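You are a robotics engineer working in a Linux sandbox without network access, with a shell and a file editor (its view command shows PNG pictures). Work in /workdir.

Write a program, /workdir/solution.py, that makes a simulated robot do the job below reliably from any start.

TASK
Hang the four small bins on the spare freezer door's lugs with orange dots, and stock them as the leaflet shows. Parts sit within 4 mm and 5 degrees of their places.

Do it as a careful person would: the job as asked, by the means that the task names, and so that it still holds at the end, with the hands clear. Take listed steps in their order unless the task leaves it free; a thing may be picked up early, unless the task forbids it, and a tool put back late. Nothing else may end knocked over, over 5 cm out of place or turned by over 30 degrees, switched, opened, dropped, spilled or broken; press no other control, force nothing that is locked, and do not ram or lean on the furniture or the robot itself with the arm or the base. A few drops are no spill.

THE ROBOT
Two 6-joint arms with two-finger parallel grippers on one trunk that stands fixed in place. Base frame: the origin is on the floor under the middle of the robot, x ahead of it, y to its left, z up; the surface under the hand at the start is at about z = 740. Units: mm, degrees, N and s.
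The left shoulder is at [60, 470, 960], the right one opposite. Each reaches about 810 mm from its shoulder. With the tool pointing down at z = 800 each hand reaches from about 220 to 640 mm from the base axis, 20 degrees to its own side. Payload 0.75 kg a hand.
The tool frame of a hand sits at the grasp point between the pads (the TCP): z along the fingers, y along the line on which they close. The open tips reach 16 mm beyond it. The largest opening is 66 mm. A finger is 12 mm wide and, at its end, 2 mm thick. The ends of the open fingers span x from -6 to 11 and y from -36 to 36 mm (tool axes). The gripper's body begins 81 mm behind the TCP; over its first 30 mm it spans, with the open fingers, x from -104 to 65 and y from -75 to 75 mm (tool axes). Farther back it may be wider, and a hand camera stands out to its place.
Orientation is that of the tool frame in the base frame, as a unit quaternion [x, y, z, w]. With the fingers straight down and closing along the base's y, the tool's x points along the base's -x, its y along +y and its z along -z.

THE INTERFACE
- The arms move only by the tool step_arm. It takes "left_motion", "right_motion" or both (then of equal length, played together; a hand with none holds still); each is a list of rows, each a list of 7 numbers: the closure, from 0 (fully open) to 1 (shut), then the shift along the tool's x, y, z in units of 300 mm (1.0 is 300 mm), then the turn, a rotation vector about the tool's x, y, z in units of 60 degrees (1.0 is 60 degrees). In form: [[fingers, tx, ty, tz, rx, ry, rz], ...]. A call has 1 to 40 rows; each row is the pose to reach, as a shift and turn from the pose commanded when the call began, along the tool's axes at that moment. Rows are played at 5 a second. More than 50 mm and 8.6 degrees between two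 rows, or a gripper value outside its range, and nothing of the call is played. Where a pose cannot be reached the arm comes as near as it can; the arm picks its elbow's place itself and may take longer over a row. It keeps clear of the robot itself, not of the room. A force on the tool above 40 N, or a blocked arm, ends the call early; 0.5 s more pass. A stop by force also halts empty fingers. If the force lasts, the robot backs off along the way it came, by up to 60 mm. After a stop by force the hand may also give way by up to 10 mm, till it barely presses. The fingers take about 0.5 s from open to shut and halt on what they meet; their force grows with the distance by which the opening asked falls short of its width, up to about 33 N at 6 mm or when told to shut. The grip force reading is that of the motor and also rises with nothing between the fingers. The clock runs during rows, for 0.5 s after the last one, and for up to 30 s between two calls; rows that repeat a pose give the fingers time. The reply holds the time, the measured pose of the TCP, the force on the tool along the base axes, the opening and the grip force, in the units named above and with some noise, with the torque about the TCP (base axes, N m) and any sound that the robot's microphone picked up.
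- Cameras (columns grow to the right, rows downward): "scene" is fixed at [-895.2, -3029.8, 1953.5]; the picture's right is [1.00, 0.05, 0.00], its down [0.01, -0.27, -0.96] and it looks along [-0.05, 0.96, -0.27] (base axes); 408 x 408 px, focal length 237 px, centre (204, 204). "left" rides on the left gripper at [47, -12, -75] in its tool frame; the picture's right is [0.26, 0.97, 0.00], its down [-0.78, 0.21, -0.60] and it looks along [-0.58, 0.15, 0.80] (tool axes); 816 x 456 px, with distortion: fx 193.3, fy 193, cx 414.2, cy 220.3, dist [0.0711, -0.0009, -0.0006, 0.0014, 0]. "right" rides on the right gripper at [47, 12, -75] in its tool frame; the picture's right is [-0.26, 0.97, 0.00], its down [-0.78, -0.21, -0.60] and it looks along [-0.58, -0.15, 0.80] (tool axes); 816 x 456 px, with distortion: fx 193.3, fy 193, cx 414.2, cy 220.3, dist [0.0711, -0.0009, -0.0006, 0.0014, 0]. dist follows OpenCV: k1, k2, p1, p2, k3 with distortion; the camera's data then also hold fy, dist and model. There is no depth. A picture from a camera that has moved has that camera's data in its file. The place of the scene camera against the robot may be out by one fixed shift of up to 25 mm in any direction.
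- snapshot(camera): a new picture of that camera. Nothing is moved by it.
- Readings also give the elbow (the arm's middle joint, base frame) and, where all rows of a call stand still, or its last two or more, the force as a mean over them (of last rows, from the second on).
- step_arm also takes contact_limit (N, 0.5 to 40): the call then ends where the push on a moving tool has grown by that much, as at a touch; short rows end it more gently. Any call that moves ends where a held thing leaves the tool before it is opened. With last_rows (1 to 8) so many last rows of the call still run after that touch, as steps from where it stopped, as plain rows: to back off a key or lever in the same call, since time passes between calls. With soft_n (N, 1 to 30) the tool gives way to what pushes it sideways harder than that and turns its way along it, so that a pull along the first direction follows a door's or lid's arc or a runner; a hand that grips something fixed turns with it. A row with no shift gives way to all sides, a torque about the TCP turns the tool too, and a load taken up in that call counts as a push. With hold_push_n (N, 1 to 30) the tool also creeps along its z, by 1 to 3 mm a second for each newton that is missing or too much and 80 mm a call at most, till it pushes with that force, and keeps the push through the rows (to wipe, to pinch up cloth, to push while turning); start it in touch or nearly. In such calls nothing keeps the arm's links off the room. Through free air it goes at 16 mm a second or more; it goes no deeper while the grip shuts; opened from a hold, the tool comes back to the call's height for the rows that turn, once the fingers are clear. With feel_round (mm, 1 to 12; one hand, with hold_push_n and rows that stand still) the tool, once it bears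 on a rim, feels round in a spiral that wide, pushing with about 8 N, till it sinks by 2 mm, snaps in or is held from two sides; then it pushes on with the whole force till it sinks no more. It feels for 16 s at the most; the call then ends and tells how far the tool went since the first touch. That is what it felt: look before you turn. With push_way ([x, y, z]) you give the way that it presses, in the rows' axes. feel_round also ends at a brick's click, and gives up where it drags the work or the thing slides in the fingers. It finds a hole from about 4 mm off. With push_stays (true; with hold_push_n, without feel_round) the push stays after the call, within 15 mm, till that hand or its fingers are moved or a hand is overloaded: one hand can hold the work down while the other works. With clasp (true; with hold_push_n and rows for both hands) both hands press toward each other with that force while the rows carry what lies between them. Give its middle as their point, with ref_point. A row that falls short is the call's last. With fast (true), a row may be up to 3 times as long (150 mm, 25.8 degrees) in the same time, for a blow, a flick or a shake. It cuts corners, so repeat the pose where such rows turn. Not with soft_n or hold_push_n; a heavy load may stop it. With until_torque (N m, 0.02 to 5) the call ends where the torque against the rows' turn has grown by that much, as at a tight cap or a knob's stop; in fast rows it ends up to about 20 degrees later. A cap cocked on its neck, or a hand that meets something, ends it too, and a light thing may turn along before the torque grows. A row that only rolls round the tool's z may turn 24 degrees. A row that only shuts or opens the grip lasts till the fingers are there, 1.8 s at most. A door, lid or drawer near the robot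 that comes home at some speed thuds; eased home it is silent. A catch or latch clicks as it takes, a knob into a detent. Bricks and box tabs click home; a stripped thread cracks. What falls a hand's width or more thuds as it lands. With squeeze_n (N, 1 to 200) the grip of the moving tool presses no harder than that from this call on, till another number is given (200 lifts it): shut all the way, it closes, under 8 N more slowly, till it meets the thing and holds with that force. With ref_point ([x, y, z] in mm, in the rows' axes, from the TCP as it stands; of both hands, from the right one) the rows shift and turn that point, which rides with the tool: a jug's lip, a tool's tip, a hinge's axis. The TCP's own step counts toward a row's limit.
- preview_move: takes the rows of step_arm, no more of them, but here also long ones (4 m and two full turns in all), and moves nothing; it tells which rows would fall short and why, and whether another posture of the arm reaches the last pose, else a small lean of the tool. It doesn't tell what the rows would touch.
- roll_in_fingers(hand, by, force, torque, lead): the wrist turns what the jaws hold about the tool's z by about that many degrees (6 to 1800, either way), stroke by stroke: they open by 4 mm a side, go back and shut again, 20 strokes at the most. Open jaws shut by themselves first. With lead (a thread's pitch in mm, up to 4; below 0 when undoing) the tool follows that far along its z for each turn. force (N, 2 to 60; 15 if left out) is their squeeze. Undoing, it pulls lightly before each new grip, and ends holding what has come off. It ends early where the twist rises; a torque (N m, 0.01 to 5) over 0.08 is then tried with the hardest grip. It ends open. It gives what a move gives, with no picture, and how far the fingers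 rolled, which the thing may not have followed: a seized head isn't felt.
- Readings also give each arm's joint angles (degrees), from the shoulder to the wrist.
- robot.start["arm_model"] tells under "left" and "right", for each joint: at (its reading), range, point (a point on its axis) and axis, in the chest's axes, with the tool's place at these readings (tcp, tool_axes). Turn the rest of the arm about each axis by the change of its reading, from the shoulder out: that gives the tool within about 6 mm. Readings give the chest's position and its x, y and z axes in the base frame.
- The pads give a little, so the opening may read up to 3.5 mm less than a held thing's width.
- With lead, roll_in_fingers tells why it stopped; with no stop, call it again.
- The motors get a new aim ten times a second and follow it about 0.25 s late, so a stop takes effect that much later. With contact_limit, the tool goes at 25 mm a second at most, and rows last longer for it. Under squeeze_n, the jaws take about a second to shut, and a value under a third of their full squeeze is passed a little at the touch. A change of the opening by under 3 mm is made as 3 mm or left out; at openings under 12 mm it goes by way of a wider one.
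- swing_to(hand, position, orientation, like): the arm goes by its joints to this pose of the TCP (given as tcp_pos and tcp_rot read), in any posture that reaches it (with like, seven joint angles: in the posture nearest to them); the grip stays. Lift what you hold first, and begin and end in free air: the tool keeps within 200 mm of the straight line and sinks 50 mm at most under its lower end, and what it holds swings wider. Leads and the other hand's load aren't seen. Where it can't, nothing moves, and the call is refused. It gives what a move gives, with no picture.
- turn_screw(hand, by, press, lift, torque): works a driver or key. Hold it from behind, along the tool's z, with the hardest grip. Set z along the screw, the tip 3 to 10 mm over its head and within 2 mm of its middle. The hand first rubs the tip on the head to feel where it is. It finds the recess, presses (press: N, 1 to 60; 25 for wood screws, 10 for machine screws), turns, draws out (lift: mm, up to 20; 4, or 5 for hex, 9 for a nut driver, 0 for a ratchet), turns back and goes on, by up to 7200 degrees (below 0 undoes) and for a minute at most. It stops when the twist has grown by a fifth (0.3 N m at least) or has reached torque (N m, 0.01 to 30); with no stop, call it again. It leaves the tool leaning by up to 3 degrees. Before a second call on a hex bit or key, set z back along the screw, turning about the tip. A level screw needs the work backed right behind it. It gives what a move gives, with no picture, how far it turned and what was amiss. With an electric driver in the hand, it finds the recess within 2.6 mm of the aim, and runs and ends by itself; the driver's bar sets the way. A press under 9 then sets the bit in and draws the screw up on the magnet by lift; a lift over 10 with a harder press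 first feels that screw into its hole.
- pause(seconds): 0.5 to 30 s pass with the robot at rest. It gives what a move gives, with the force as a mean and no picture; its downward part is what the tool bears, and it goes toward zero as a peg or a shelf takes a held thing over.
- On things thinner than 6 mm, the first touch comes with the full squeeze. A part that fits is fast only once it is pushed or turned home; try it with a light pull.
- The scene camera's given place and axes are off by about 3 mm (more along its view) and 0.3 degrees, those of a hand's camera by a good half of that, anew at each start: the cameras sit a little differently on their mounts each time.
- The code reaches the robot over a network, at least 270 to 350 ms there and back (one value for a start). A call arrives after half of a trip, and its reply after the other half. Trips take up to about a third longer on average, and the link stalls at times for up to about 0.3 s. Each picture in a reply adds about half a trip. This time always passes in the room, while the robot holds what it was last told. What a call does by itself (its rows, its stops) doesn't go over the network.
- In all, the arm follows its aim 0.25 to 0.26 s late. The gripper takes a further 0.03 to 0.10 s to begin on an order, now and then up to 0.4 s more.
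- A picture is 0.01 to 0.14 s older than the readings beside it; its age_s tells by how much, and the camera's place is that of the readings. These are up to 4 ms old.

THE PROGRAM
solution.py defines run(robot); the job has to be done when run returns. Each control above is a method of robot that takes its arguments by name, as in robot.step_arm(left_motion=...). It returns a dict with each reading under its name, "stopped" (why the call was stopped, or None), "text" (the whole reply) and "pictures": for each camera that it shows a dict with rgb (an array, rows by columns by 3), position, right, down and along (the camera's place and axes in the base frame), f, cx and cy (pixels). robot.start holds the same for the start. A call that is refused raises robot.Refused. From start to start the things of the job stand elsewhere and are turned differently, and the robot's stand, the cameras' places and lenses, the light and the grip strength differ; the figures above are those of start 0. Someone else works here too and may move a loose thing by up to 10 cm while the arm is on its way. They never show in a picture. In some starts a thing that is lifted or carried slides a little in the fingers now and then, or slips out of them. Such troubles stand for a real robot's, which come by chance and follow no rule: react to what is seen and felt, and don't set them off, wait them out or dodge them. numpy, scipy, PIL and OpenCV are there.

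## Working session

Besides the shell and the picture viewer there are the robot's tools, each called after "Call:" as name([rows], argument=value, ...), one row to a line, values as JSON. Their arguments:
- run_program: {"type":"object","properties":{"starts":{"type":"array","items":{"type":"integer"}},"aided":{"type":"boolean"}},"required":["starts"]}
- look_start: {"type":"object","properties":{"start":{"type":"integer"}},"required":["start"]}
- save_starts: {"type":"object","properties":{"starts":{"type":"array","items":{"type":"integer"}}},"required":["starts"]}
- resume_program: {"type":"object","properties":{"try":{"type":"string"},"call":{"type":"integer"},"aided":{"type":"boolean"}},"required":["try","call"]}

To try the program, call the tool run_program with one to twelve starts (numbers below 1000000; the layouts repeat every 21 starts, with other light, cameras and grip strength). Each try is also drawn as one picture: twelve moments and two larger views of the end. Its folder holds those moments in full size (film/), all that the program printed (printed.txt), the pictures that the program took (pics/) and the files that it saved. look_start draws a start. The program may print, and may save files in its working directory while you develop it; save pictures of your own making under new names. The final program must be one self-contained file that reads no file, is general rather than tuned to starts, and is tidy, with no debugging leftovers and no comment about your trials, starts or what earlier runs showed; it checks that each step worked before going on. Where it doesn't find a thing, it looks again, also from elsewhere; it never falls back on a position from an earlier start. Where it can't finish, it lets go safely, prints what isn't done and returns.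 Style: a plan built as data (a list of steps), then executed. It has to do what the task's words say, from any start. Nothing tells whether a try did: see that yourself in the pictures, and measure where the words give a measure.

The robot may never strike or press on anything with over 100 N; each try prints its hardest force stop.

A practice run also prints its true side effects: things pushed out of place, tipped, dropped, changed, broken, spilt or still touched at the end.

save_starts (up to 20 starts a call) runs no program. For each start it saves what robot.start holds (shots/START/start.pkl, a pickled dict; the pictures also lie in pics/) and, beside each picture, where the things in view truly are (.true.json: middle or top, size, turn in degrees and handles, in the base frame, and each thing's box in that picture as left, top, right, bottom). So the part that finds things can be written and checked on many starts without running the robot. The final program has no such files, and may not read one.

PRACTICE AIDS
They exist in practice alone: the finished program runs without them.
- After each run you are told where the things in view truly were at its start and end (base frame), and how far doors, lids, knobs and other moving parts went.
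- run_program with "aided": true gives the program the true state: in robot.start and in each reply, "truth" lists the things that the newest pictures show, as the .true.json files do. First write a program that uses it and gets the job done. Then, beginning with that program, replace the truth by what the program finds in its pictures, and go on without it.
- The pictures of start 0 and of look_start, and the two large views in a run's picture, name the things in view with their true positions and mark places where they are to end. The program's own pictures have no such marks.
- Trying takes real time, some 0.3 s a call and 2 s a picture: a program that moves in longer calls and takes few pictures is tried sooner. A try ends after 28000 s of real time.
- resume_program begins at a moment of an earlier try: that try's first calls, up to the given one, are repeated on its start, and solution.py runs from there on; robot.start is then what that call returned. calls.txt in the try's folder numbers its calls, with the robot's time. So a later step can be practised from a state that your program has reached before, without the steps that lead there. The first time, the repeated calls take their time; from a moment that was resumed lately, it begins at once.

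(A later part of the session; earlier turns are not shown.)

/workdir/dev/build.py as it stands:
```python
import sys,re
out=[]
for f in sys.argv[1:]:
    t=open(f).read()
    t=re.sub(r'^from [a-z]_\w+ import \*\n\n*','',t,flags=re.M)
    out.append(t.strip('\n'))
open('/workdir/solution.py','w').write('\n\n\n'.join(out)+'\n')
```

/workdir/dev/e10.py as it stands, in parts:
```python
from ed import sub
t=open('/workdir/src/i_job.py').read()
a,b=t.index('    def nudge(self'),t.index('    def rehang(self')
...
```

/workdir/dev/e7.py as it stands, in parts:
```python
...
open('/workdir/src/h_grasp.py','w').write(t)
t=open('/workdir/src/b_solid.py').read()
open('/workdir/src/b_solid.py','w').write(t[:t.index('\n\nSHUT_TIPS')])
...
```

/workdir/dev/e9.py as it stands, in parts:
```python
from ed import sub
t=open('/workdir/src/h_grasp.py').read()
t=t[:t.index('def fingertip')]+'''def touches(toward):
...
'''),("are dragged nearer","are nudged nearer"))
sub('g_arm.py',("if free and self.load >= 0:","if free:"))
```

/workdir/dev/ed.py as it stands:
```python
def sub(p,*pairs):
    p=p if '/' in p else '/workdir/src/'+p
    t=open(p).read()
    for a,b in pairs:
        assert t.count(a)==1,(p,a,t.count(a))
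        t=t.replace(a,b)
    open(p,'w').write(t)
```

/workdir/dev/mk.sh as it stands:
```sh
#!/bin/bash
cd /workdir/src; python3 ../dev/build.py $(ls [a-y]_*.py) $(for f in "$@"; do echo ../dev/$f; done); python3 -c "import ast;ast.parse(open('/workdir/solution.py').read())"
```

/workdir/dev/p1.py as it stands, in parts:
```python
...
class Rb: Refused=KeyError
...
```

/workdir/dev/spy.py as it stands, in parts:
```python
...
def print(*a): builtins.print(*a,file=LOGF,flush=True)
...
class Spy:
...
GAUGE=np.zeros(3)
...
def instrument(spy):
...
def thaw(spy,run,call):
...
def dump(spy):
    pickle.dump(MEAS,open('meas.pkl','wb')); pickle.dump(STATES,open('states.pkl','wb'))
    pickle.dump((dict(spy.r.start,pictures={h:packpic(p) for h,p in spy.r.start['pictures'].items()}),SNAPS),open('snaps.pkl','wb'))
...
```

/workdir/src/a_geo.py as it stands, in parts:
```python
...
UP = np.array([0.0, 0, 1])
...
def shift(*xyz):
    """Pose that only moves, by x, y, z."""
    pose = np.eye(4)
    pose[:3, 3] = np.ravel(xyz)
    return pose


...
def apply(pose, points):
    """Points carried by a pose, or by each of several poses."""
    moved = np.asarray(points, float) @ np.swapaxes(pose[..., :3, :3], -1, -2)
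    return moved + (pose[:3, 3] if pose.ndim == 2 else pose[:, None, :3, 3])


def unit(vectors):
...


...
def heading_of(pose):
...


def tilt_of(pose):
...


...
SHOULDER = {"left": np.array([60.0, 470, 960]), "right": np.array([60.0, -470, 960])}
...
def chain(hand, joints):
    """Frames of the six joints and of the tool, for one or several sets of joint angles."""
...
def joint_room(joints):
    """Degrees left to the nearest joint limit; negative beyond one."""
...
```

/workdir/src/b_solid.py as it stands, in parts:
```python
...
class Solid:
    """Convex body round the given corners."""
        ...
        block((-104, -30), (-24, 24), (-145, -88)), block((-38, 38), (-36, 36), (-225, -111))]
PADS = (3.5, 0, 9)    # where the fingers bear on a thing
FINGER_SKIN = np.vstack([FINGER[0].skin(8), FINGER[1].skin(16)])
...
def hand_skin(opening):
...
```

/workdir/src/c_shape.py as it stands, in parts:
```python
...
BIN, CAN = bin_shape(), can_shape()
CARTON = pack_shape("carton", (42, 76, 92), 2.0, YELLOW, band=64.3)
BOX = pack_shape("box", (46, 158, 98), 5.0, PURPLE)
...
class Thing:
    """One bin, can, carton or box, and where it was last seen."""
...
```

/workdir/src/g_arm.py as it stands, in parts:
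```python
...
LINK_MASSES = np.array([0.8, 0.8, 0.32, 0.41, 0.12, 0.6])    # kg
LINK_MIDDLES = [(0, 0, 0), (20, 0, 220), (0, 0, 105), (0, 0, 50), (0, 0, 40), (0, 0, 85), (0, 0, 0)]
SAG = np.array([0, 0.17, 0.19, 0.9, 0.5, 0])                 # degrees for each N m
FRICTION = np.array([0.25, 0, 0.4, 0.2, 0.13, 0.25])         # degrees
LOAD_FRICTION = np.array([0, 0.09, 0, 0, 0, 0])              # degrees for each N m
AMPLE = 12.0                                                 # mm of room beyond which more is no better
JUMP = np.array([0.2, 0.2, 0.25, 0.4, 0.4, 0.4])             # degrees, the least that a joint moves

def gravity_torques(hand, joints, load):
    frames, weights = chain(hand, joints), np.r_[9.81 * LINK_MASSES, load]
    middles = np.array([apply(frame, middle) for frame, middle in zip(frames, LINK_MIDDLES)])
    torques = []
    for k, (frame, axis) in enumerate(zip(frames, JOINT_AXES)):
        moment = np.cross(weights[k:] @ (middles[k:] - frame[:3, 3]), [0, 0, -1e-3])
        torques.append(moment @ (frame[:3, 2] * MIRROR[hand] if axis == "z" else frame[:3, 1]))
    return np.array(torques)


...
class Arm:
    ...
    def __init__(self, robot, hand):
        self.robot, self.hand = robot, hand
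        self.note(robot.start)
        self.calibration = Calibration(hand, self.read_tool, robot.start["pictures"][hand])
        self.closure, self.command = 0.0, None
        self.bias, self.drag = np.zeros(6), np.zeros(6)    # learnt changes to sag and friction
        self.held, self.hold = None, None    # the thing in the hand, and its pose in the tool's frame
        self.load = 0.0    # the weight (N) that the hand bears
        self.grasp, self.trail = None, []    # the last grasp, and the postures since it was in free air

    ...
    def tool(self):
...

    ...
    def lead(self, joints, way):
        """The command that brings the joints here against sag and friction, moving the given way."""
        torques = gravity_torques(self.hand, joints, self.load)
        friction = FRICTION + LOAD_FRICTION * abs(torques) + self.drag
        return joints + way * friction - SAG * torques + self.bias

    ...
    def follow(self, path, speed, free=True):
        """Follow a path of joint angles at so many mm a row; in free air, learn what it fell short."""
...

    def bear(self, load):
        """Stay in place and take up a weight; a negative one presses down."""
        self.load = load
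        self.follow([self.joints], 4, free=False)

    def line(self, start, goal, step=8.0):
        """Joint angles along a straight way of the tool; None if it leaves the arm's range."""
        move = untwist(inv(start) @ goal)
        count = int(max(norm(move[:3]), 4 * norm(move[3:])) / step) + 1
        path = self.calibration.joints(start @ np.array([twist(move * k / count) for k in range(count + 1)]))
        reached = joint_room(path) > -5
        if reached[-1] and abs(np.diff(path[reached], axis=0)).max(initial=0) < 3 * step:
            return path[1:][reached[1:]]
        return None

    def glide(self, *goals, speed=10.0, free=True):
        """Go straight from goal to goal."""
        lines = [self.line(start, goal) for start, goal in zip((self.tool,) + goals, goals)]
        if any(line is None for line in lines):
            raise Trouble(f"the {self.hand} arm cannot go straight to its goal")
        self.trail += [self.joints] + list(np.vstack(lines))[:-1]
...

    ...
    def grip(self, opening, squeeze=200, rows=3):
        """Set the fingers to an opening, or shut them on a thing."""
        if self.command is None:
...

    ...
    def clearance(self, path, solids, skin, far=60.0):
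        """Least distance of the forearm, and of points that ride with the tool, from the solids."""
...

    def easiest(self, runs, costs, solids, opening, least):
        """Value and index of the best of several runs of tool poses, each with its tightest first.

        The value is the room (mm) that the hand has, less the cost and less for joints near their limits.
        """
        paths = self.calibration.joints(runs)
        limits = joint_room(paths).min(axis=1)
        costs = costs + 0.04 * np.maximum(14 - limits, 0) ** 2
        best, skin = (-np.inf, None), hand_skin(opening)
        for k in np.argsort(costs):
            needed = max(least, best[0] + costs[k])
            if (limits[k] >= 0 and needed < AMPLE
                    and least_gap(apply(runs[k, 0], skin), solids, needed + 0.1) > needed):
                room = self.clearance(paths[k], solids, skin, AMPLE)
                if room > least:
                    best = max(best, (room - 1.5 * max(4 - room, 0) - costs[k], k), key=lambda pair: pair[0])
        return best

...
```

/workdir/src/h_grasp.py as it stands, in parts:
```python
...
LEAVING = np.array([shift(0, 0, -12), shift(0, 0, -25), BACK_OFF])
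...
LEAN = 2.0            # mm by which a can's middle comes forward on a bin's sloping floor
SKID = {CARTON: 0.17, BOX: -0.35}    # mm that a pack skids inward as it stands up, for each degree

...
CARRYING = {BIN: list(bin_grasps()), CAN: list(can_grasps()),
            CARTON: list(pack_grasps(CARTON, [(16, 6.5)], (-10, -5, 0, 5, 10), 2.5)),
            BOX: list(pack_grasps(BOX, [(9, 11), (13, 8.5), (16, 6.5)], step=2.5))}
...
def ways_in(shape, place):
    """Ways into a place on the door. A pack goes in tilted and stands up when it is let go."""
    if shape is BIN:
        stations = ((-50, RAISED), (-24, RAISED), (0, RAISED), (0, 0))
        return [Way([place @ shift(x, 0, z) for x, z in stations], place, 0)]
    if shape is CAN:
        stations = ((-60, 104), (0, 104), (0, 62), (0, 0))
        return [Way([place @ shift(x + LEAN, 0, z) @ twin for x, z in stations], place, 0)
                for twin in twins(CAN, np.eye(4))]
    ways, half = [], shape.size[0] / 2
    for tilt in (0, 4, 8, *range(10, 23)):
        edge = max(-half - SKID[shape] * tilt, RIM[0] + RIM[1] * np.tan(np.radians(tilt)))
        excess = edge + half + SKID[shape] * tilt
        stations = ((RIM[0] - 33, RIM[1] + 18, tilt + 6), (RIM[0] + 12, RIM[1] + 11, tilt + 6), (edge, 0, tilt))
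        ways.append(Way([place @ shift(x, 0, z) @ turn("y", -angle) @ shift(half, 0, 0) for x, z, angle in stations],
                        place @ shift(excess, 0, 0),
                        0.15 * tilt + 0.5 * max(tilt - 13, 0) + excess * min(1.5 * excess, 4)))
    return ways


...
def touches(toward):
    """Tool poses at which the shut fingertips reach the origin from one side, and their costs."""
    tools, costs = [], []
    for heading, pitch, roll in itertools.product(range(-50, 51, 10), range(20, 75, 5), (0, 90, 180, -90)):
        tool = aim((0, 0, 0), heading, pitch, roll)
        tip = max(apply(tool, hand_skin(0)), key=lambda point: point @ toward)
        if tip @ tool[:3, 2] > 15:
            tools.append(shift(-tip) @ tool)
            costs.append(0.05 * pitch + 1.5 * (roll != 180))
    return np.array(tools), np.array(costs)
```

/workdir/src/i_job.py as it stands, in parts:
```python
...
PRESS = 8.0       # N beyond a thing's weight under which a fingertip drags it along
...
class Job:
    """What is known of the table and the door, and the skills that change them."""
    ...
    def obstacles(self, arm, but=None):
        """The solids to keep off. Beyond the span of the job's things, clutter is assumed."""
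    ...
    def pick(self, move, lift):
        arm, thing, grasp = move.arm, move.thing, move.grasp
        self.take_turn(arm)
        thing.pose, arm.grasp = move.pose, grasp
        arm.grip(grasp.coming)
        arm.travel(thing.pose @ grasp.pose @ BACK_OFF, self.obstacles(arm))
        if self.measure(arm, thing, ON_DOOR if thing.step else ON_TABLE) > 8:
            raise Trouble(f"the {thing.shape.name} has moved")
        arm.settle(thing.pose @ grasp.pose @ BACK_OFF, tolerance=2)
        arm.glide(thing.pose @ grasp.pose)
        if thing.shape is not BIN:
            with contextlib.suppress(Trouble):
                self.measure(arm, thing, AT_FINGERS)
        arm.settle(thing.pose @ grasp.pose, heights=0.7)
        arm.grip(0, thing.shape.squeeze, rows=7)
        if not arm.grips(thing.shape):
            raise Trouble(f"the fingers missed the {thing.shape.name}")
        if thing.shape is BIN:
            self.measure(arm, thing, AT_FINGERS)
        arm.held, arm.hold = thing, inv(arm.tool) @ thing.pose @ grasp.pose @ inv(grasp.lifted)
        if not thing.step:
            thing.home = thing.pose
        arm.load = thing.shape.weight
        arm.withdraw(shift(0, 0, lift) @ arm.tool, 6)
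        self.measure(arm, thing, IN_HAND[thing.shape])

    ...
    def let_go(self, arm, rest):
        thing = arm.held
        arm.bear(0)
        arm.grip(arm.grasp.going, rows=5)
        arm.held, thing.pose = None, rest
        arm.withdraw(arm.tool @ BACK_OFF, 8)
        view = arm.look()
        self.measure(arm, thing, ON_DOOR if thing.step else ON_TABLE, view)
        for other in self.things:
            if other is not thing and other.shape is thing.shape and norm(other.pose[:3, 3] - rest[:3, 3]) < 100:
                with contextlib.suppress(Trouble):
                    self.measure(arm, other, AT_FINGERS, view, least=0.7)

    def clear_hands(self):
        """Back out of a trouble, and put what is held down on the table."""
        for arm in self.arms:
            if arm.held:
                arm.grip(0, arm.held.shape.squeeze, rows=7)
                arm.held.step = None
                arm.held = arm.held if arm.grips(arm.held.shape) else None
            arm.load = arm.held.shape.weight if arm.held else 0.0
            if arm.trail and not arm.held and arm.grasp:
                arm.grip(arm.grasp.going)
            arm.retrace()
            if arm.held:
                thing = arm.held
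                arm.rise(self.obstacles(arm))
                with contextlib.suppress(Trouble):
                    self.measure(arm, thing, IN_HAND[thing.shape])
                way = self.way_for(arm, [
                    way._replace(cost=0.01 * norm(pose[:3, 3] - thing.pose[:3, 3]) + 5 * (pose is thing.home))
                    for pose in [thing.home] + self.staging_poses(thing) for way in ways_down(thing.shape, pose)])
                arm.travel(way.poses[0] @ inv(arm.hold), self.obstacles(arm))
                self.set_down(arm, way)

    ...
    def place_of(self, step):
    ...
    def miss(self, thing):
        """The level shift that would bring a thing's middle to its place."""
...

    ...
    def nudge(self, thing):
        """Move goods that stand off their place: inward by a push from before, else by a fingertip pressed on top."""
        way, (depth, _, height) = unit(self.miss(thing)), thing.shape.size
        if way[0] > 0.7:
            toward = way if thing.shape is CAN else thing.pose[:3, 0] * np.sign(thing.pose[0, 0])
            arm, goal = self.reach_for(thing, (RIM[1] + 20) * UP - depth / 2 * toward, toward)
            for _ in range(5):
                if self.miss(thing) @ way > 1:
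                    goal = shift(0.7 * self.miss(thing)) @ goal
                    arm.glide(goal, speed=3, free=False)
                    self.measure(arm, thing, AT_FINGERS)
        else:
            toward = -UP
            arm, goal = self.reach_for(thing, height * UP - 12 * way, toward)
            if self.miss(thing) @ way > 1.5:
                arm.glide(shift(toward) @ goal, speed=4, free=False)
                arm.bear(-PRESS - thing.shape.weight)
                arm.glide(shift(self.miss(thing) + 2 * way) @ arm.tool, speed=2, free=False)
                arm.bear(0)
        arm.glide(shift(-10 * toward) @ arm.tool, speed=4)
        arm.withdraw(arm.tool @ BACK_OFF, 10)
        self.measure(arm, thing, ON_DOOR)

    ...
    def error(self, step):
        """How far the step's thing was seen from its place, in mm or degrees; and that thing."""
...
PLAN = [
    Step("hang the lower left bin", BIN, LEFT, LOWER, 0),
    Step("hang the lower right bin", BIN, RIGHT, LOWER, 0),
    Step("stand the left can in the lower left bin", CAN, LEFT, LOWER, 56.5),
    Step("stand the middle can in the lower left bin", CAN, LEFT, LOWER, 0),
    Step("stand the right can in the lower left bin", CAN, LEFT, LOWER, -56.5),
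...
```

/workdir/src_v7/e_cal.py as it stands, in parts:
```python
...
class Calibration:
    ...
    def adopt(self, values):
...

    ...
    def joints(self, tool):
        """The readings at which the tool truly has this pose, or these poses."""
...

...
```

```bash
cd /workdir; f() { awk -v a="$2" -v b="$3" '$1+0==a{f=1} $1+0>=b{f=0} f' runs/$1/log.txt | sed 's/ c0\.[0-9]*//; s/ dyaw/ dy/; s/  */ /g' | cut -c1-170; echo; }; f 037_start6 245 282;  f 037_start0 233 258; f 037_start17 258 285; f 037_start0 425 450; f 037_start5 277 305
```

```text
 245 let_go true[413. -43. 790.] yaw0 tilt0/0 err[-1.2 -0. 0. ] dy-0.1 tilt0.0 e0.91 n58 op57.8 d1.7
 move left v-3.5 from[412. -43.] hd-0 tcp[-4. -9. 97.] z[ 0.3 -0.3 -0.9] x[ 0.1 1. -0.3]
 250 pick true[413. -43. 790.] yaw0 tilt0/0 err[-0.4 0.5 0.4] dy0.3 tilt0.0 e0.91 n76 op65.3 d1.0
 253 pick true[413. -43. 790.] yaw0 tilt0/0 err[-0.7 0.2 0.2] dy0.2 tilt0.2 e0.91 n71 op65.3 d0.4
 settle 4 tries miss 0.9 [ 0.5 0.7 -0.3] bias [-0. 0.2 0.2 0.3 -0.1 0.1]
 260 pick true[411. -42. 811.] yaw0 tilt2/2 err[-0.9 0.6 -0.3] dy0.4 tilt1.8 e0.88 n61 op42.2 d1.5
 263 carry true[560. 51. 957.] yaw0 tilt22/10 err[-0.4 -0.4 -0.3] dy0.0 tilt21.2 e0.91 n61 op42.2 d0.5
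 268 set_down true[614. 51. 896.] yaw1 tilt17/9 err[ 0.5 -0.7 0.3] dy0.3 tilt16.8 e0.88 n60 op41.9 d0.9
 settle 6 tries miss 3.3 [-0.1 0.6 10.6] bias [ 0. 0.1 -0. 0.2 -0.1 -0.1]
 down true[618. 48. 906.] yaw0 tilt19/9 err[-3.7 2. 0.1] dy0.0 tilt16.4 j3 14
 WATCH 279 carton [639. 47. 887.] -90.0 2 26
 open true[639. 47. 887.] yaw0 tilt2/2 err[-23.9 2.9 11.2] dy-0.2 tilt16.2 j3 13
 281 let_go true[639. 47. 887.] yaw0 tilt2/2 err[-0.2 0.7 0. ] dy0.1 tilt1.8 e0.79 n143 op57.4 d8.3
 shove left v4.6 cost4.0 z [ 0.7 -0.3 -0.6] x [-0.3 -0.9 -0. ] stroke [-36. 13.1 32.1]

 233 let_go true[415. -60. 790.] yaw0 tilt0/0 err[-2.2 0.9 0.4] dy-0.2 tilt0.0 e0.93 n58 op57.7 d1.7
 move left v-5.0 from[413. -59.] hd-0 tcp[-4. -8. 97.] z[ 0.3 -0.3 -0.9] x[ 0.1 0.9 -0.3]
 238 pick true[415. -60. 790.] yaw0 tilt0/0 err[-1.4 0.9 0.7] dy0.2 tilt0.0 e0.85 n80 op65.5 d0.8
 240 pick true[415. -60. 790.] yaw0 tilt0/0 err[-1.6 0.9 0.1] dy0.2 tilt0.1 e0.90 n63 op65.5 d0.6
 244 pick true[415. -59. 811.] yaw-1 tilt2/2 err[-1.3 -0.1 0.6] dy0.5 tilt2.6 e0.83 n62 op42.5 d1.5
 247 carry true[563. 52. 967.] yaw0 tilt21/10 err[-0.7 -0. 0.2] dy0.5 tilt21.8 e0.80 n62 op42.5 d0.7
 settle 6 tries miss 2.1 [-0.2 0.4 -5.6] bias [ 0. -0.2 -0.3 -0.1 0.5 -0.2]
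 257 set_down true[615. 52. 890.] yaw-1 tilt18/8 err[ 1.1 -1.7 0.5] dy0.7 tilt18.2 e0.90 n59 op41.4 d3.7
To stand the left carton in the lower right bin: the left arm cannot go straight to its goal.

 258 let_go true[416. -29. 790.] yaw0 tilt0/0 err[-0.5 -0.6 0.1] dy-0.5 tilt0.0 e0.95 n58 op57.6 d1.2
 move left v2.9 from[415. -30.] hd-0 tcp[ -4. -10. 97.] z[ 0.3 -0.2 -0.9] x[ 0.1 1. -0.2]
 263 pick true[416. -29. 790.] yaw0 tilt0/0 err[-1.5 0.8 0.4] dy-0.4 tilt0.0 e0.93 n58 op65.1 d1.7
 266 pick true[416. -29. 790.] yaw0 tilt0/0 err[-1.7 0.8 -0.2] dy-0.4 tilt0.1 e0.93 n58 op65.1 d0.6
 270 pick true[416. -28. 813.] yaw-1 tilt1/2 err[-1.6 0.9 0.4] dy0.3 tilt0.8 e0.87 n53 op42.6 d0.5
 273 carry true[565. 50. 957.] yaw0 tilt20/9 err[-1. 0.5 -0.6] dy-0.1 tilt19.0 e0.88 n53 op42.6 d0.6
 278 set_down true[613. 52. 894.] yaw0 tilt16/9 err[ 3.2 -2.2 1.5] dy-0.2 tilt15.2 e0.87 n52 op42.0 d1.6
 STOP step_arm stopped in row 12 (left hand): the force on the tool passed its limit at 40 N (the readings are from after the stop); the commanded pose is now the measure
 TEXT 279 ['stops so far: 1, the hardest at 40 N', 'stopped in row 12 (left hand): the force on the tool passed its limit at 40 N (the readings are from after the stop); 
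To stand the left carton in the lower right bin: the left arm was stopped: stopped in row 12 (left hand): the force on the tool passed its limit at 40 N (the readings are
 TEXT 280 ['stops so far: 1, the hardest at 40 N']
 TEXT 281 ['stops so far: 1, the hardest at 40 N']
 TEXT 282 ['stops so far: 1, the hardest at 40 N']
 TEXT 283 ['stops so far: 1, the hardest at 40 N']
 284 clear_hands true[570. 49. 968.] yaw0 tilt29/9 err[-1.5 0.8 -0.1] dy0.2 tilt27.2 e0.88 n47 op40.2 d7.2
 TEXT 285 ['stops so far: 1, the hardest at 40 N']
 TEXT 286 ['stops so far: 1, the hardest at 40 N']
 TEXT 287 ['stops so far: 1, the hardest at 40 N']
 TEXT 288 ['stops so far: 1, the hardest at 40 N']
 TEXT 289 ['stops so far: 1, the hardest at 40 N']
 TEXT 290 ['stops so far: 1, the hardest at 40 N']

 425 nudge true[627. 49. 887.] yaw0 tilt2/1 err[ 0.1 1.7 -0.5] dy0.5 tilt2.5 e0.69 n150 op0.0 d1.2
# stand the right carton in the lower right bin t1063 call425
 move right v-6.7 from[ 398. -233.] hd-177 tcp[-4. 8. 97.] z[ 0.3 0.3 -0.9] x[ 0.1 -0.9 -0.3]
 429 pick true[ 399. -233. 790.] yaw3 tilt0/0 err[-2.7 0.3 0.1] dy-0.3 tilt0.0 e0.87 n76 op65.1 d2.2
 settle 1 tries miss 1.7 [1.5 0.6 1.5] bias [-0.1 -0. 0.3 -0. -0. -0. ]
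 432 pick true[ 399. -233. 790.] yaw3 tilt0/0 err[-3. 0.1 0.3] dy-0.7 tilt0.1 e0.89 n63 op65.1 d0.4
 435 pick true[ 395. -234. 813.] yaw3 tilt3/2 err[-2.6 0. 0.6] dy-0.0 tilt2.6 e0.77 n56 op42.5 d1.4
 439 carry true[566. -35. 962.] yaw0 tilt21/9 err[0.5 1.1 1. ] dy-0.5 tilt21.3 e0.86 n56 op42.2 d1.4
To stand the right carton in the lower right bin: the right arm cannot go straight to its goal.
 446 clear_hands true[568. -37. 993.] yaw0 tilt21/9 err[-0. 0.8 0.5] dy-0.6 tilt20.9 e0.88 n55 op42.2 d0.7

 277 nudge true[628. 52. 887.] yaw-1 tilt2/1 err[-0.7 0.5 -0.1] dy-0.2 tilt1.8 e0.91 n50 op0.0 d1.3
# stand the right carton in the lower right bin t711 call277
 move right v-6.2 from[ 398. -233.] hd-177 tcp[-4. 8. 97.] z[ 0.3 0.3 -0.9] x[ 0.1 -0.9 -0.3]
 281 pick true[ 399. -233. 790.] yaw3 tilt0/0 err[-0.7 0.8 0.2] dy-0.3 tilt0.0 e0.87 n78 op65.7 d0.5
 284 pick true[ 399. -233. 790.] yaw3 tilt0/0 err[-1. 0.6 0.3] dy-0.5 tilt0.1 e0.85 n71 op65.7 d0.4
 288 pick true[ 397. -234. 814.] yaw3 tilt1/1 err[0.2 1. 1.5] dy0.1 tilt0.5 e0.76 n62 op42.8 d1.5
 292 carry true[566. -35. 960.] yaw0 tilt22/10 err[-0.3 0.9 0.4] dy0.1 tilt21.7 e0.91 n61 op42.0 d3.0
 settle 3 tries miss 1.1 [-1.8 -1.8 -1.9] bias [-0. -0.2 -0.7 0. 0.4 -0.1]
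To stand the right carton in the lower right bin: the right arm cannot go straight to its goal.
 300 clear_hands true[ 567. -35. 1006.] yaw0 tilt23/10 err[-0.4 0.5 0.7] dy-0.0 tilt22.0 e0.93 n61 op42.0 d0.2
 settle 4 tries miss 0.9 [0.4 0.2 2. ] bias [ 0. -0.2 -0.1 -0.2 -0.3 0.2]
```

```bash
cd /workdir; for s in 0 2 5 6 7 17; do echo == $s; awk '/^# stand the left can/{f=1} /^# stand the left carton/{f=0} f' runs/037_start$s/log.txt | grep -E 'down true|let_go true|To |STOP' | grep -v 'true\[[345]' | sed 's/ c0\.[0-9]*//; s/ dyaw/ dy/; s/  */ /g; s/ e0\..* n[0-9]* / /; s/ dy[-0-9.]*//; s/ yaw[-0-9]*//; s/ op.*//; s/ true//' | tr '\n' '|' | sed 's/| down/\n down/g' | cut -c1-190 ; echo; done; grep -h 'let_go true\[ *62.*8[26][27]\.\]' runs/037_start*/log.txt | cut -c1-80
```

```text
== 0
 143 set_down[629. 278. 849.] tilt1/1 err[1. 0.8 0.2] tilt0.6
 down[629. 278. 845.] tilt1/2 err[0.4 1.2 0.4] tilt0.3 j3 57| 150 let_go[628. 278. 845.] tilt1/2 err[ 1. 1.6 -0.2] tilt1.1| 169 set_down[630. 222. 849.] tilt0/0 err[0. 0.6 0.9] tilt0.5
 down[629. 222. 845.] tilt1/1 err[0.7 1.2 0.8] tilt0.2 j3 60| 182 let_go[629. 222. 845.] tilt2/2 err[-0.4 1.3 0. ] tilt0.9| 198 set_down[629. 165. 849.] tilt1/1 err[-0.2 -0.1 0.4] tilt0.4
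 down[630. 167. 846.] tilt1/1 err[-0.1 -0.1 0. ] tilt0.5 j3 63| 210 let_go[628. 166. 845.] tilt2/2 err[-0.3 0.4 -0.2] tilt1.6|

== 2
 131 set_down[630. 280. 849.] tilt1/2 err[-1. -0.6 0.5] tilt0.2
 down[630. 280. 845.] tilt1/1 err[-0.3 -0.7 0.9] tilt0.4 j3 73| 141 let_go[630. 280. 845.] tilt1/1 err[-0.9 -0.1 -0.5] tilt0.6| 159 set_down[631. 223. 850.] tilt1/1 err[-1.6 -0.3 0.5] tilt0.
 down[630. 223. 845.] tilt1/1 err[-0.5 0.2 1. ] tilt0.5 j3 60| 168 let_go[629. 222. 845.] tilt1/2 err[-1.4 0.7 -0.3] tilt0.6| 216 set_down[630. 166. 851.] tilt1/1 err[-0.8 0.7 -0.4] tilt0.5
 down[631. 165. 847.] tilt1/1 err[0.1 0.8 0. ] tilt0.4 j3 66| 225 let_go[630. 165. 845.] tilt1/1 err[-0.3 -0.2 -0.3] tilt0.6|

== 5
 138 set_down[631. 279. 852.] tilt1/1 err[ 0.1 0.8 -0.6] tilt0.4
 down[629. 280. 845.] tilt1/1 err[-0.5 0.8 -0.6] tilt0.0 j3 62| 145 let_go[627. 280. 845.] tilt2/2 err[-0.1 0.6 -0.9] tilt1.4| 167 set_down[630. 224. 853.] tilt1/1 err[-0.5 0.1 0.1] tilt1.0
 down[630. 223. 845.] tilt1/1 err[-0.6 0.1 0.7] tilt0.2 j3 61| 175 let_go[628. 222. 845.] tilt2/3 err[-1.3 0.6 -0.4] tilt1.1| 191 set_down[629. 166. 852.] tilt1/1 err[-0.2 0.5 -0.3] tilt0.1
 down[630. 167. 846.] tilt1/1 err[-0.5 -0.3 0.1] tilt0.1 j3 66| 198 let_go[628. 166. 845.] tilt2/2 err[ 0.2 0.4 -0.7] tilt1.3|

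== 6
 136 set_down[630. 279. 851.] tilt1/0 err[-1.2 0. 0.4] tilt0.6
 down[629. 280. 845.] tilt0/0 err[ 0.1 -1. 0.5] tilt0.0 j3 79| 144 let_go[628. 280. 845.] tilt2/2 err[-0.3 -0.7 0.3] tilt1.5| 163 set_down[630. 224. 853.] tilt0/1 err[-0.4 -1. 0. ] tilt0.5
 down[629. 224. 845.] tilt1/1 err[ 0.1 -0.8 0.7] tilt0.2 j3 61| 170 let_go[627. 223. 845.] tilt2/2 err[-0.4 -0.3 -0.4] tilt1.0| 216 set_down[629. 166. 851.] tilt0/0 err[-0.6 0.3 0.3] tilt0.3
 down[630. 166. 846.] tilt1/0 err[-0.8 0.6 0.1] tilt0.1 j3 66| 224 let_go[627. 166. 845.] tilt2/2 err[-0.8 -0.1 -0.6] tilt1.3|

== 7
 152 set_down[630. 279. 850.] tilt1/1 err[-0.5 0.6 0.9] tilt0.3
 down[630. 278. 845.] tilt1/1 err[-0.1 0.7 0.9] tilt0.1 j3 60| 159 let_go[627. 276. 845.] tilt2/3 err[-0.4 0.7 -0.2] tilt1.6| 258 set_down[630. 223. 851.] tilt0/0 err[-0.4 0.2 -0. ] tilt1.0
 down[630. 222. 845.] tilt1/1 err[-0. 0.6 1.2] tilt0.1 j3 57| 265 let_go[629. 223. 845.] tilt2/2 err[-1.2 0. 0.2] tilt1.1| STOP step_arm stopped in row 6 (left hand): the held thing left the
 down[630. 166. 845.] tilt1/1 err[-0.9 0.6 0.7] tilt0.2 j3 69| 440 let_go[628. 166. 845.] tilt2/2 err[-0.2 0. -0.2] tilt1.4|

== 17
 122 set_down[630. 278. 849.] tilt0/1 err[0.1 0.6 0.2] tilt0.7
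 down[629. 279. 846.] tilt1/1 err[ 0.5 0.7 -0.6] tilt0.3 j3 61| 129 let_go[626. 275. 845.] tilt2/3 err[ 0.5 1. -0.5] tilt1.5| 188 set_down[630. 223. 851.] tilt0/0 err[-0.7 0.1 0.6] tilt0.2
 down[630. 222. 845.] tilt0/0 err[0.1 0.5 0.3] tilt0.3 j3 65| 198 let_go[630. 222. 845.] tilt2/2 err[-0.9 -0.2 -0.3] tilt1.3| 220 set_down[630. 166. 854.] tilt1/1 err[-1.1 0.3 -0.7] tilt0.5
 down[631. 166. 847.] tilt1/1 err[-0.3 -0.5 -0.4] tilt0.3 j3 72| 227 let_go[629. 165. 845.] tilt2/2 err[-1. -0.4 -0.9] tilt1.3|

 87 let_go true[628. 222. 822.] yaw0 tilt1/2 err[-0.7  0.7 -1.6] dyaw-0.2 tilt1.
 118 let_go true[628.   7. 867.] yaw0 tilt0/0 err[ 0.3  1.6 -1.2] dyaw0.1 tilt0.
 79 let_go true[627. 222. 822.] yaw0 tilt2/3 err[-0.3  0.6 -1.3] dyaw-0.2 tilt1.
 105 let_go true[628.   7. 867.] yaw0 tilt1/2 err[-0.4  1.8 -1.9] dyaw0.1 tilt1.
 85 let_go true[628. 222. 822.] yaw0 tilt0/0 err[-0.3  0.2 -0.9] dyaw-0.1 tilt0.
 111 let_go true[628.   7. 867.] yaw0 tilt0/0 err[ 0.9  0.2 -1.7] dyaw0.2 tilt0.
 88 let_go true[627. 224. 822.] yaw0 tilt2/3 err[-0.   0.3 -1.1] dyaw-0.0 tilt1.
 118 let_go true[628.   9. 867.] yaw0 tilt0/0 err[ 0.6  0.2 -1.5] dyaw0.2 tilt0.
 83 let_go true[627. 223. 822.] yaw0 tilt2/3 err[ 0.6 -0.5 -0.7] dyaw-0.2 tilt1.
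 114 let_go true[628.   8. 867.] yaw0 tilt0/0 err[ 0.8 -1.  -1.4] dyaw-0.3 tilt0
 88 let_go true[627. 223. 822.] yaw0 tilt2/3 err[ 0.1  0.  -0.9] dyaw-0.1 tilt1.
 136 let_go true[628.   7. 867.] yaw0 tilt0/0 err[ 1.3  0.7 -1.2] dyaw-0.3 tilt1
```

```bash
cd /workdir/dev; cat d9.py | head -30; cat > p12.py <<'E'
# trade-off for packs with the calibrations of a run
from p1 import *
import i_job
def load(run,call=None):
    S=pickle.load(open(f'/workdir/runs/{run}/states.pkl','rb')); k=min(S,key=lambda c:abs(c-call)); d=pickle.loads(S[k]); SH={s.name:s for s in (BIN,CAN,CARTON,BOX)}
    r=Rb(); r.start=pickle.load(open('../shots/0/start.pkl','rb')); job=Job(r,PLAN)
    job.grounds=[(Solid(c),h) for c,h in d['grounds']]
    for k in 'door','levels','span': setattr(job,k,d[k])
    for n,p,h,s in d['things']: t=Thing(SH[n],p); t.home=h; t.step=None if s is None else PLAN[s]; job.things.append(t)
    for a,(x,c) in zip(job.arms,d['arms']): a.__dict__.update(x); a.calibration.__dict__.update(c); a.calibration.adopt(a.calibration.values)
    return job
if __name__=='__main__':
  for run,call in (('037_start0',210),('037_start6',224),('037_start17',235)):
    job=load(run,call); print(run,[ (a.calibration.base@shift(SHOULDER[a.hand]))[:3,3]-job.door[:3,3]+[626,116,740] for a in job.arms])
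    for si,arm in (5,0),(6,0),(6,1):
        step=PLAN[si]; arm=job.arms[arm]; ways=ways_in(step.shape,job.place_of(step)); sol=job.obstacles(arm); out=[]
        for w in ways:
            t=round(tilt_of(w.poses[-1]))
            if t not in (13,15,17,19): continue
            best=(-99,)
            for g in CARRYING[CARTON]:
                tools=np.array(w.poses[::-1])@g.lifted; tools=np.concatenate([tools,tools[:1]@LEAVING]); j=arm.calibration.joints(tools)
                if joint_room(j).min()<0: continue
                room=arm.clearance(j,sol,hand_skin(g.going),20)
                if room>5: best=max(best,(j[:,2].min(),room,g.lifted[1,3],np.degrees(np.arcsin(g.lifted[1,2]))))
            out.append(f't{t}: '+' '.join(f'{x:.0f}' for x in best))
        print(' ',si,arm.hand,' | '.join(out))
E
python3 p12.py
```

```text
from t5 import *
from i_job import *
exec(open('base.py').read())
CAL9=pickle.load(open('cal9.pkl','rb'))
def scene(s):
    st,log,cals=load(s); V=[View(p,CAL9[s,h],o) for h,o,p,t,e in log]; seen={}
    for l in log:
        for t in true_things(l[3]): seen[tuple(t.raw['centre'])]=t
    return V,list(seen.values())
037_start0 [array([ 48.8, 469.1, 958.3]), array([  63.3, -470. ,  961.2])]
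  5 left t13: -99 | t15: 35 5 -12 -22 | t17: 40 6 -12 -22 | t19: 49 6 7 -20
  6 left t13: -99 | t15: 29 8 15 -45 | t17: 36 5 11 -50 | t19: 41 8 16 -48
  6 right t13: -99 | t15: 34 6 12 22 | t17: 42 5 7 22 | t19: 48 6 -7 20
037_start6 [array([ 55.5, 472.6, 961. ]), array([  62.2, -472.5,  958.2])]
  5 left t13: -99 | t15: 37 6 -12 -22 | t17: 44 6 -7 -22 | t19: 50 6 7 -20
  6 left t13: 20 7 14 -42 | t15: 34 5 16 -48 | t17: 39 5 16 -48 | t19: 42 8 16 -48
  6 right t13: -99 | t15: 26 9 13 20 | t17: 38 6 12 22 | t19: 48 6 -7 20
037_start17 [array([ 71. , 470.6, 962.4]), array([  48.8, -469.7,  959.7])]
  5 left t13: 34 5 -5 -15 | t15: 46 5 -12 -22 | t17: 50 6 -12 -22 | t19: 57 6 7 -20
  6 left t13: 37 7 14 -42 | t15: 44 8 15 -45 | t17: 47 5 11 -50 | t19: 51 8 16 -48
  6 right t13: -99 | t15: -99 | t17: 32 5 7 22 | t19: 41 6 -7 20
```

```bash
cd /workdir/dev; cat k7.py | head -20; python3 k7.py 037_start0 037_start2 037_start5 037_start7 037_start17 030_start0 030_start2 030_start7 2>&1 | cut -c1-150 | tail -50; cat > p13.py <<'E'
from p12 import *
for run,call in (('037_start0',697),('037_start17',618)):
    job=load(run,call); step=PLAN[9]; arm=job.arms[0]; ways=ways_in(step.shape,job.place_of(step)); sol=job.obstacles(arm); out=[]
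    for w in ways:
        t=round(tilt_of(w.poses[-1]))
        if t not in (4,8,10,12,14,16): continue
        best=(-99,)
        for g in CARRYING[BOX][98:]:
            tools=np.array(w.poses[::-1])@g.lifted; tools=np.concatenate([tools,tools[:1]@LEAVING]); j=arm.calibration.joints(tools)
            if j[:,2].min()<32 or joint_room(j).min()<0: continue
            room=arm.clearance(j,sol,hand_skin(g.going),20)
            best=max(best,(room,j[:,2].min(),g.cost,np.degrees(np.arcsin(g.lifted[1,2]))))
        out.append(f't{t}: '+' '.join(f'{x:.0f}' for x in best))
    print(' | '.join(out))
E
python3 p13.py
```

```text
from mv import *
for run in sys.argv[1:]:
    for m in mload(run):
        if m['shape'] in('carton','box') and m['held']:
            g=inv(m['pose'])@m['view'].tool; sh=m['sh']; ax=g[:3,1]*np.sign(g[0,1]); cock=np.degrees(np.arctan2(ax[2],ax[0]))
            if cock<4: continue
            s=np.sign(g[0,1]); tips=apply(g,[(-2,s*m['opening']/2,16),(9,s*m['opening']/2,16)])
            print(run[-7:],m['n'],m['tag'],m['hand'][0],f"cock{cock:.1f} bite{sh.size[2]-tips[:,2].min():.1f} lean{np.degrees(np.arcsin(g[1,2])):.0f} op{m['opening']} tilt{tilt_of(m['pose']):.0f} j3 {m['view'].joints[2]:.0f}")
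_start7 477 carry l cock14.1 bite4.9 lean-15 op41.8 tilt20 j3 53
_start7 482 set_down l cock13.7 bite5.0 lean-15 op41.8 tilt14 j3 25
_start7 576 pick l cock14.0 bite6.1 lean-41 op42.4 tilt1 j3 58
_start7 579 carry l cock13.5 bite6.3 lean-40 op42.4 tilt21 j3 55
_start7 584 set_down l cock12.7 bite6.3 lean-40 op42.0 tilt15 j3 27
_start7 714 pick l cock12.4 bite7.3 lean-26 op45.0 tilt1 j3 46
_start7 717 carry l cock8.8 bite6.9 lean-26 op43.9 tilt27 j3 71
_start7 719 carry l cock7.6 bite7.0 lean-26 op43.9 tilt26 j3 70
_start7 723 set_down l cock6.7 bite7.0 lean-26 op43.9 tilt20 j3 56
start17 270 pick l cock14.9 bite6.7 lean-12 op42.6 tilt1 j3 59
start17 273 carry l cock15.4 bite6.2 lean-12 op42.6 tilt19 j3 51
start17 278 set_down l cock13.9 bite6.2 lean-11 op42.0 tilt15 j3 23
start17 284 clear_hands l cock6.8 bite7.1 lean-12 op40.2 tilt27 j3 49
start17 319 pick l cock14.8 bite5.6 lean-12 op42.6 tilt1 j3 87
start17 322 carry l cock15.6 bite5.3 lean-12 op42.6 tilt19 j3 51
start17 327 set_down l cock15.5 bite5.4 lean-12 op42.6 tilt14 j3 23
start17 393 pick l cock14.0 bite5.8 lean-37 op42.3 tilt1 j3 56
start17 396 carry l cock14.3 bite5.8 lean-37 op42.3 tilt21 j3 54
start17 406 set_down l cock14.3 bite5.6 lean-37 op42.3 tilt15 j3 30
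start17 629 pick l cock11.1 bite7.8 lean-23 op45.6 tilt2 j3 47
start17 632 carry l cock11.0 bite7.5 lean-24 op45.6 tilt23 j3 71
start17 636 set_down l cock10.8 bite8.2 lean-23 op45.6 tilt18 j3 61
_start0 275 pick l cock15.4 bite5.6 lean-22 op42.5 tilt1 j3 78
_start0 278 carry l cock14.8 bite5.6 lean-22 op42.5 tilt20 j3 56
_start0 283 set_down l cock15.0 bite5.1 lean-22 op42.5 tilt14 j3 27
_start0 299 pick r cock13.0 bite7.1 lean19 op42.2 tilt2 j3 109
_start0 302 carry r cock12.7 bite7.3 lean19 op42.2 tilt21 j3 52
_start0 314 set_down r cock12.6 bite7.1 lean19 op42.2 tilt16 j3 21
_start0 448 pick l cock13.7 bite4.9 lean-22 op45.9 tilt2 j3 43
_start0 451 carry l cock13.2 bite4.9 lean-22 op45.9 tilt18 j3 60
_start0 455 set_down l cock12.7 bite5.0 lean-22 op45.9 tilt13 j3 44
_start2 286 pick l cock15.1 bite6.3 lean-17 op42.5 tilt0 j3 57
_start2 289 carry l cock15.6 bite5.7 lean-17 op42.5 tilt19 j3 53
_start2 296 set_down l cock15.1 bite6.0 lean-17 op42.4 tilt15 j3 22
_start2 315 pick r cock16.1 bite6.5 lean19 op42.5 tilt0 j3 97
_start2 318 carry r cock15.8 bite7.0 lean19 op42.5 tilt20 j3 53
_start2 324 set_down r cock17.0 bite6.3 lean19 op42.4 tilt13 j3 26
_start2 441 pick l cock15.0 bite4.7 lean-22 op46.0 tilt1 j3 44
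_start2 444 carry l cock15.1 bite4.1 lean-22 op46.0 tilt18 j3 61
_start2 453 set_down l cock15.0 bite4.0 lean-22 op45.9 tilt12 j3 50
_start7 246 pick l cock14.2 bite5.3 lean-14 op42.2 tilt1 j3 57
_start7 249 carry l cock14.2 bite4.9 lean-14 op42.2 tilt20 j3 51
_start7 252 set_down l cock14.0 bite5.0 lean-14 op42.2 tilt14 j3 17
_start7 299 pick l cock13.3 bite6.2 lean-40 op42.2 tilt3 j3 79
_start7 302 carry l cock9.3 bite6.5 lean-40 op41.0 tilt24 j3 54
_start7 304 carry l cock9.3 bite6.5 lean-40 op41.0 tilt23 j3 55
_start7 309 set_down l cock8.9 bite6.6 lean-39 op41.0 tilt17 j3 20
_start7 497 pick l cock13.0 bite4.0 lean-22 op45.2 tilt2 j3 49
_start7 500 carry l cock12.8 bite3.0 lean-23 op45.2 tilt18 j3 62
_start7 507 set_down l cock12.3 bite4.3 lean-22 op45.2 tilt13 j3 53
t4: -10 36 5 -48 | t8: -2 33 4 -28 | t10: 3 41 4 -25 | t12: 7 41 4 -18 | t14: 11 43 4 -12 | t16: 16 36 4 0
t4: -10 50 5 -48 | t8: -1 40 4 -18 | t10: 3 52 4 -25 | t12: 7 52 4 -18 | t14: 12 40 4 0 | t16: 16 48 4 0
```

```bash
cd /workdir; cp -r src src_v8; cd dev; cat ex14.py; cat > z6.py <<'E'
from ed import sub
sub('g_arm.py',
("SAG = np.array([0, 0.17, 0.19, 0.9, 0.5, 0])                 # degrees for each N m",
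 "SAG = np.array([0.17, 0.17, 0.19, 0.9, 0.5, 0])              # degrees for each N m"),
('''def gravity_torques(hand, joints, load):
    frames, weights = chain(hand, joints), np.r_[9.81 * LINK_MASSES, load]
''','''def joint_torques(hand, joints, load):
    """The torques (N m) of the arm's weight and of a force on the tool."""
    frames, forces = chain(hand, joints), np.vstack([np.outer(LINK_MASSES, -9.81 * UP), load])
'''),
("moment = np.cross(weights[k:] @ (middles[k:] - frame[:3, 3]), [0, 0, -1e-3])","moment = np.cross(middles[k:] - frame[:3, 3], forces[k:]).sum(axis=0) / 1000"),
("self.load = 0.0    # the weight (N) that the hand bears","self.load = np.zeros(3)    # the force (N) on the hand"),
("gravity_torques(self.hand","joint_torques(self.hand"),
('''    def bear(self, load):
        """Stay in place and take up a weight; a negative one presses down."""
        self.load = load
        self.follow([self.joints], 4, free=False)
''','''    def bear(self, load):
        """Stay in place against a force."""
        self.load = load
        self.follow([self.joints], 4, free=False)

    def draw(self, move, press, pull):
        """Press the fingertips down, and draw them along against a pull until they have made the move."""
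        aimed = shift(move) @ self.tool
        goal = apply(aimed, TIPS)
        self.bear(press * UP)
        for count in range(9):
            left = (goal - apply(self.tool, TIPS)) * [1, 1, 0]
            print('      left',left,(goal - apply(self.tool, TIPS))[2].round(1))
            if left @ unit(move) < 0.6:
                break
            aimed = shift(bool(count) * left) @ aimed
            self.load = press * UP - pull * unit(left)
            self.glide(aimed, speed=2, free=False)
        self.bear(0 * UP)
'''),
("limits = joint_room(paths).min(axis=1)\n        costs","limits = np.fmin(joint_room(paths), paths[..., 2] - LEAST_BEND).min(axis=1)\n        costs"),
("AMPLE = 12.0   ","LEAST_BEND = 24.0                                            # degrees of the elbow that leave reach to spare\nAMPLE = 12.0   "),
)
sub('b_solid.py',("PADS = (3.5, 0, 9)    # where the fingers bear on a thing","PADS, TIPS = (3.5, 0, 9), (3.5, 0, 16)    # where the fingers bear on a thing, and where they end"))
sub('h_grasp.py',("SKID = {CARTON: 0.17, BOX: -0.35}    # mm that a pack","SKID = 0.17           # mm that a pack"),
("-half - SKID[shape] * tilt","-half - SKID * tilt"),("half + SKID[shape] * tilt","half + SKID * tilt"),
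("range(20, 75, 5), (0, 90, 180, -90)):","range(20, 75, 5), rolls):"),
('''    tools, costs = [], []
''','''    tools, costs = [], []
    rolls = (180,) if toward[2] else (0, 90, 180, -90)    # only the pads' ends hold on a top
'''))
sub('i_job.py',("arm.load = thing.shape.weight\n","arm.load = -thing.shape.weight * UP\n"),
("        arm.bear(0)\n        arm.grip(arm.grasp.going","        arm.bear(0 * UP)\n        arm.grip(arm.grasp.going"),
("arm.load = arm.held.shape.weight if arm.held else 0.0","arm.load = (-arm.held.shape.weight if arm.held else 0) * UP"),
('''                arm.bear(-PRESS - thing.shape.weight)
                arm.glide(shift(self.miss(thing) + 2 * way) @ arm.tool, speed=2, free=False)
                arm.bear(0)
''','''                press = PRESS + thing.shape.weight
                arm.draw(self.miss(thing), press, 0.2 * (press + thing.shape.weight))
'''))
E
python3 z6.py; grep -n gravity_torques *.py | head -3; python3 - <<'E'
import pickle
for r in '037_start5','037_start17','037_start2': print(r,list(pickle.load(open(f'/workdir/runs/{r}/states.pkl','rb'))))
E
```

```text
def run(robot):
    spy=Spy(robot); instrument(spy); job=thaw(spy,'030_start2',335)
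    p0=Job.place_of; off={}; cur=[None]
    Job.place_of=lambda self,step: p0(self,step)@shift(*off.get(step,(0,0)),0)
    b0=Arm.bear
    def bear(self,load):
        t0=self.tool[:3,3]; b0(self,load); sn=spy.snapshot(camera=self.hand); print('   bear',load,terr(sn['truth'],cur[0])[1][:36],'tool',self.tool[:3,3],self.tool[:3,3]-t0)
    Arm.bear=bear
    try:
        for i,o in ((3,(5,0)),(3,(0,0)),(6,(-1,0)),(6,(4,0)),(6,(0,0)),(5,(-3,0)),(5,(0,0))):
            off[PLAN[i]]=o; cur[0]=job.error(PLAN[i])[1]; print('## offset',o,'want',job.place_of(PLAN[i])[:2,3]-GAUGE[:2]); job.nudge(cur[0])
    except Exception: print(traceback.format_exc())
    print('end',spy.t); dump(spy)
e5.py:12: ('''def gravity_torques(hand, joints):
e5.py:18:''','''def gravity_torques(hand, joints, load):
e5.py:26: ('gravity_torques(self.hand, joints)','gravity_torques(self.hand, joints, self.load)'),
037_start5 [88, 118, 145, 175, 198, 209, 277, 456, 515, 539, 601, 733]
037_start17 [79, 105, 169, 198, 227, 235, 356, 487, 541, 556, 618, 670]
037_start2 [85, 111, 141, 168, 238, 289, 398, 444, 510]
```

```bash
cd /workdir/dev; cat > ex15.py <<'E'
def run(robot):
    t=robot.start['t']; spy=Spy(robot); instrument(spy)
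    if t<1500: job=thaw(spy,'037_start17',487); L=((6,(0,-3)),(6,(3,0)),(6,(-4,0)),(5,(-3,0)),(5,(0,-3)),(5,(3,3)),(2,(0,-3)),(2,(0,3)),(3,(-3,0)),(3,(3,0)),(4,(-3,2)))
    else: job=thaw(spy,'037_start5',733); L=((9,(0,-3)),(9,(9,0)),(9,(-9,0)),(9,(4,0)),(9,(-4,0)),(9,(0,3)),(9,(-2,-2.5)),(6,(-3,0)),(5,(0,-3)),(3,(-3,0)))
    want=[None]; m0=Job.miss
    Job.miss=lambda self,th: (want[0]-apply(th.pose,th.shape.middle[:3,3]))*[1,1,0]
    for i,o in L:
        try:
            th=job.error(PLAN[i])[1]; a=apply(th.pose,th.shape.middle[:3,3]); want[0]=a+[*o,0]; t0=spy.t
            print('## ',th.shape.name,i,o,'want',want[0]-GAUGE); job.nudge(th); print('   => left',job.miss(th),f'yaw{heading_of(th.pose):.1f} t{spy.t-t0:.0f}')
        except Exception: print(traceback.format_exc()[-200:]); job.clear_hands()
    print('end',spy.t); dump(spy)
E
./mk.sh base.py spy.py ex15.py
```

```text
(no output)
```

Call:
resume_program(try="037_start17", call=487, aided=true)

```text
start 17: the program ran to its end; ended at 1623 s after 123 calls; force stops 1, the hardest at 40 N; side effects: none; picture: runs/038_start17/film.png
truly, at the start (base frame, mm): small door bin middle [397.0, 451.0, 774.0], turned -90.0 degrees; small door bin middle [397.0, 239.0, 774.0], turned -90.0 degrees; small door bin middle [503.0, 451.0, 774.0], turned -90.0 degrees; small door bin middle [503.0, 239.0, 774.0], turned -90.0 degrees; peach nectar can middle [399.0, 35.0, 793.0], turned -110.0 degrees; peach nectar can middle [399.0, -49.0, 793.0], turned -85.0 degrees; peach nectar can middle [399.0, -133.0, 793.0], turned -60.0 degrees; lemon ice carton middle [427.0, -227.0, 790.0], turned -60.0 degrees; lemon ice carton middle [462.0, -307.0, 786.0], turned 180.0 degrees;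 freeze pop box middle [499.0, -35.0, 793.0], turned -88.0 degrees; blue t-shirt middle [490.0, -495.0, 779.0], its own corners (two of the hem, then the upper outer ends) [[409.0, -490.0, 746.0], [485.0, -472.0, 745.0], [506.0, -593.0, 745.0], [429.0, -422.0, 747.0]], the middle of its top edge [582.0, -548.0, 746.0], 17% lying open; white tub middle [481.0, -505.0, 777.0], turned -90.0 degrees
truly, at the end (base frame, mm): small door bin middle [627.0, 8.0, 867.0], turned -90.0 degrees; small door bin middle [503.0, 451.0, 774.0], turned -90.0 degrees; small door bin middle [627.0, 222.0, 822.0], turned -90.0 degrees; peach nectar can middle [625.0, 281.0, 845.0], turned -55.0 degrees; peach nectar can middle [632.0, 221.0, 845.0], turned -41.0 degrees; peach nectar can middle [625.0, 167.0, 845.0], turned -30.0 degrees; lemon ice carton middle [626.0, 52.0, 887.0], turned -91.0 degrees; lemon ice carton middle [628.0, -31.0, 887.0], turned 90.0 degrees; freeze pop box middle [499.0, -35.0, 793.0], turned -88.0 degrees; spare freezer door middle [685.0, 116.0, 981.0], turned -90.0 degrees; bin tray middle [451.0, 345.0, 747.0], turned -90.0 degrees; stock tray middle [451.0, -105.0, 747.0], turned -90.0 degrees; blue t-shirt middle [490.0, -495.0, 779.0], its own corners (two of the hem, then the upper outer ends) [[409.0, -490.0, 746.0], [485.0, -472.0, 745.0], [506.0, -593.0, 745.0], [429.0, -422.0, 747.0]], the middle of its top edge [582.0, -548.0, 746.0], 17% lying open; white tub middle [481.0, -505.0, 777.0], turned -90.0 degrees
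truly, parts that move: white pizza box left side turns from 90 (shut) to 0 (open) degrees: 0 at the start, 0 to 0 on the way, 0 at the end
```

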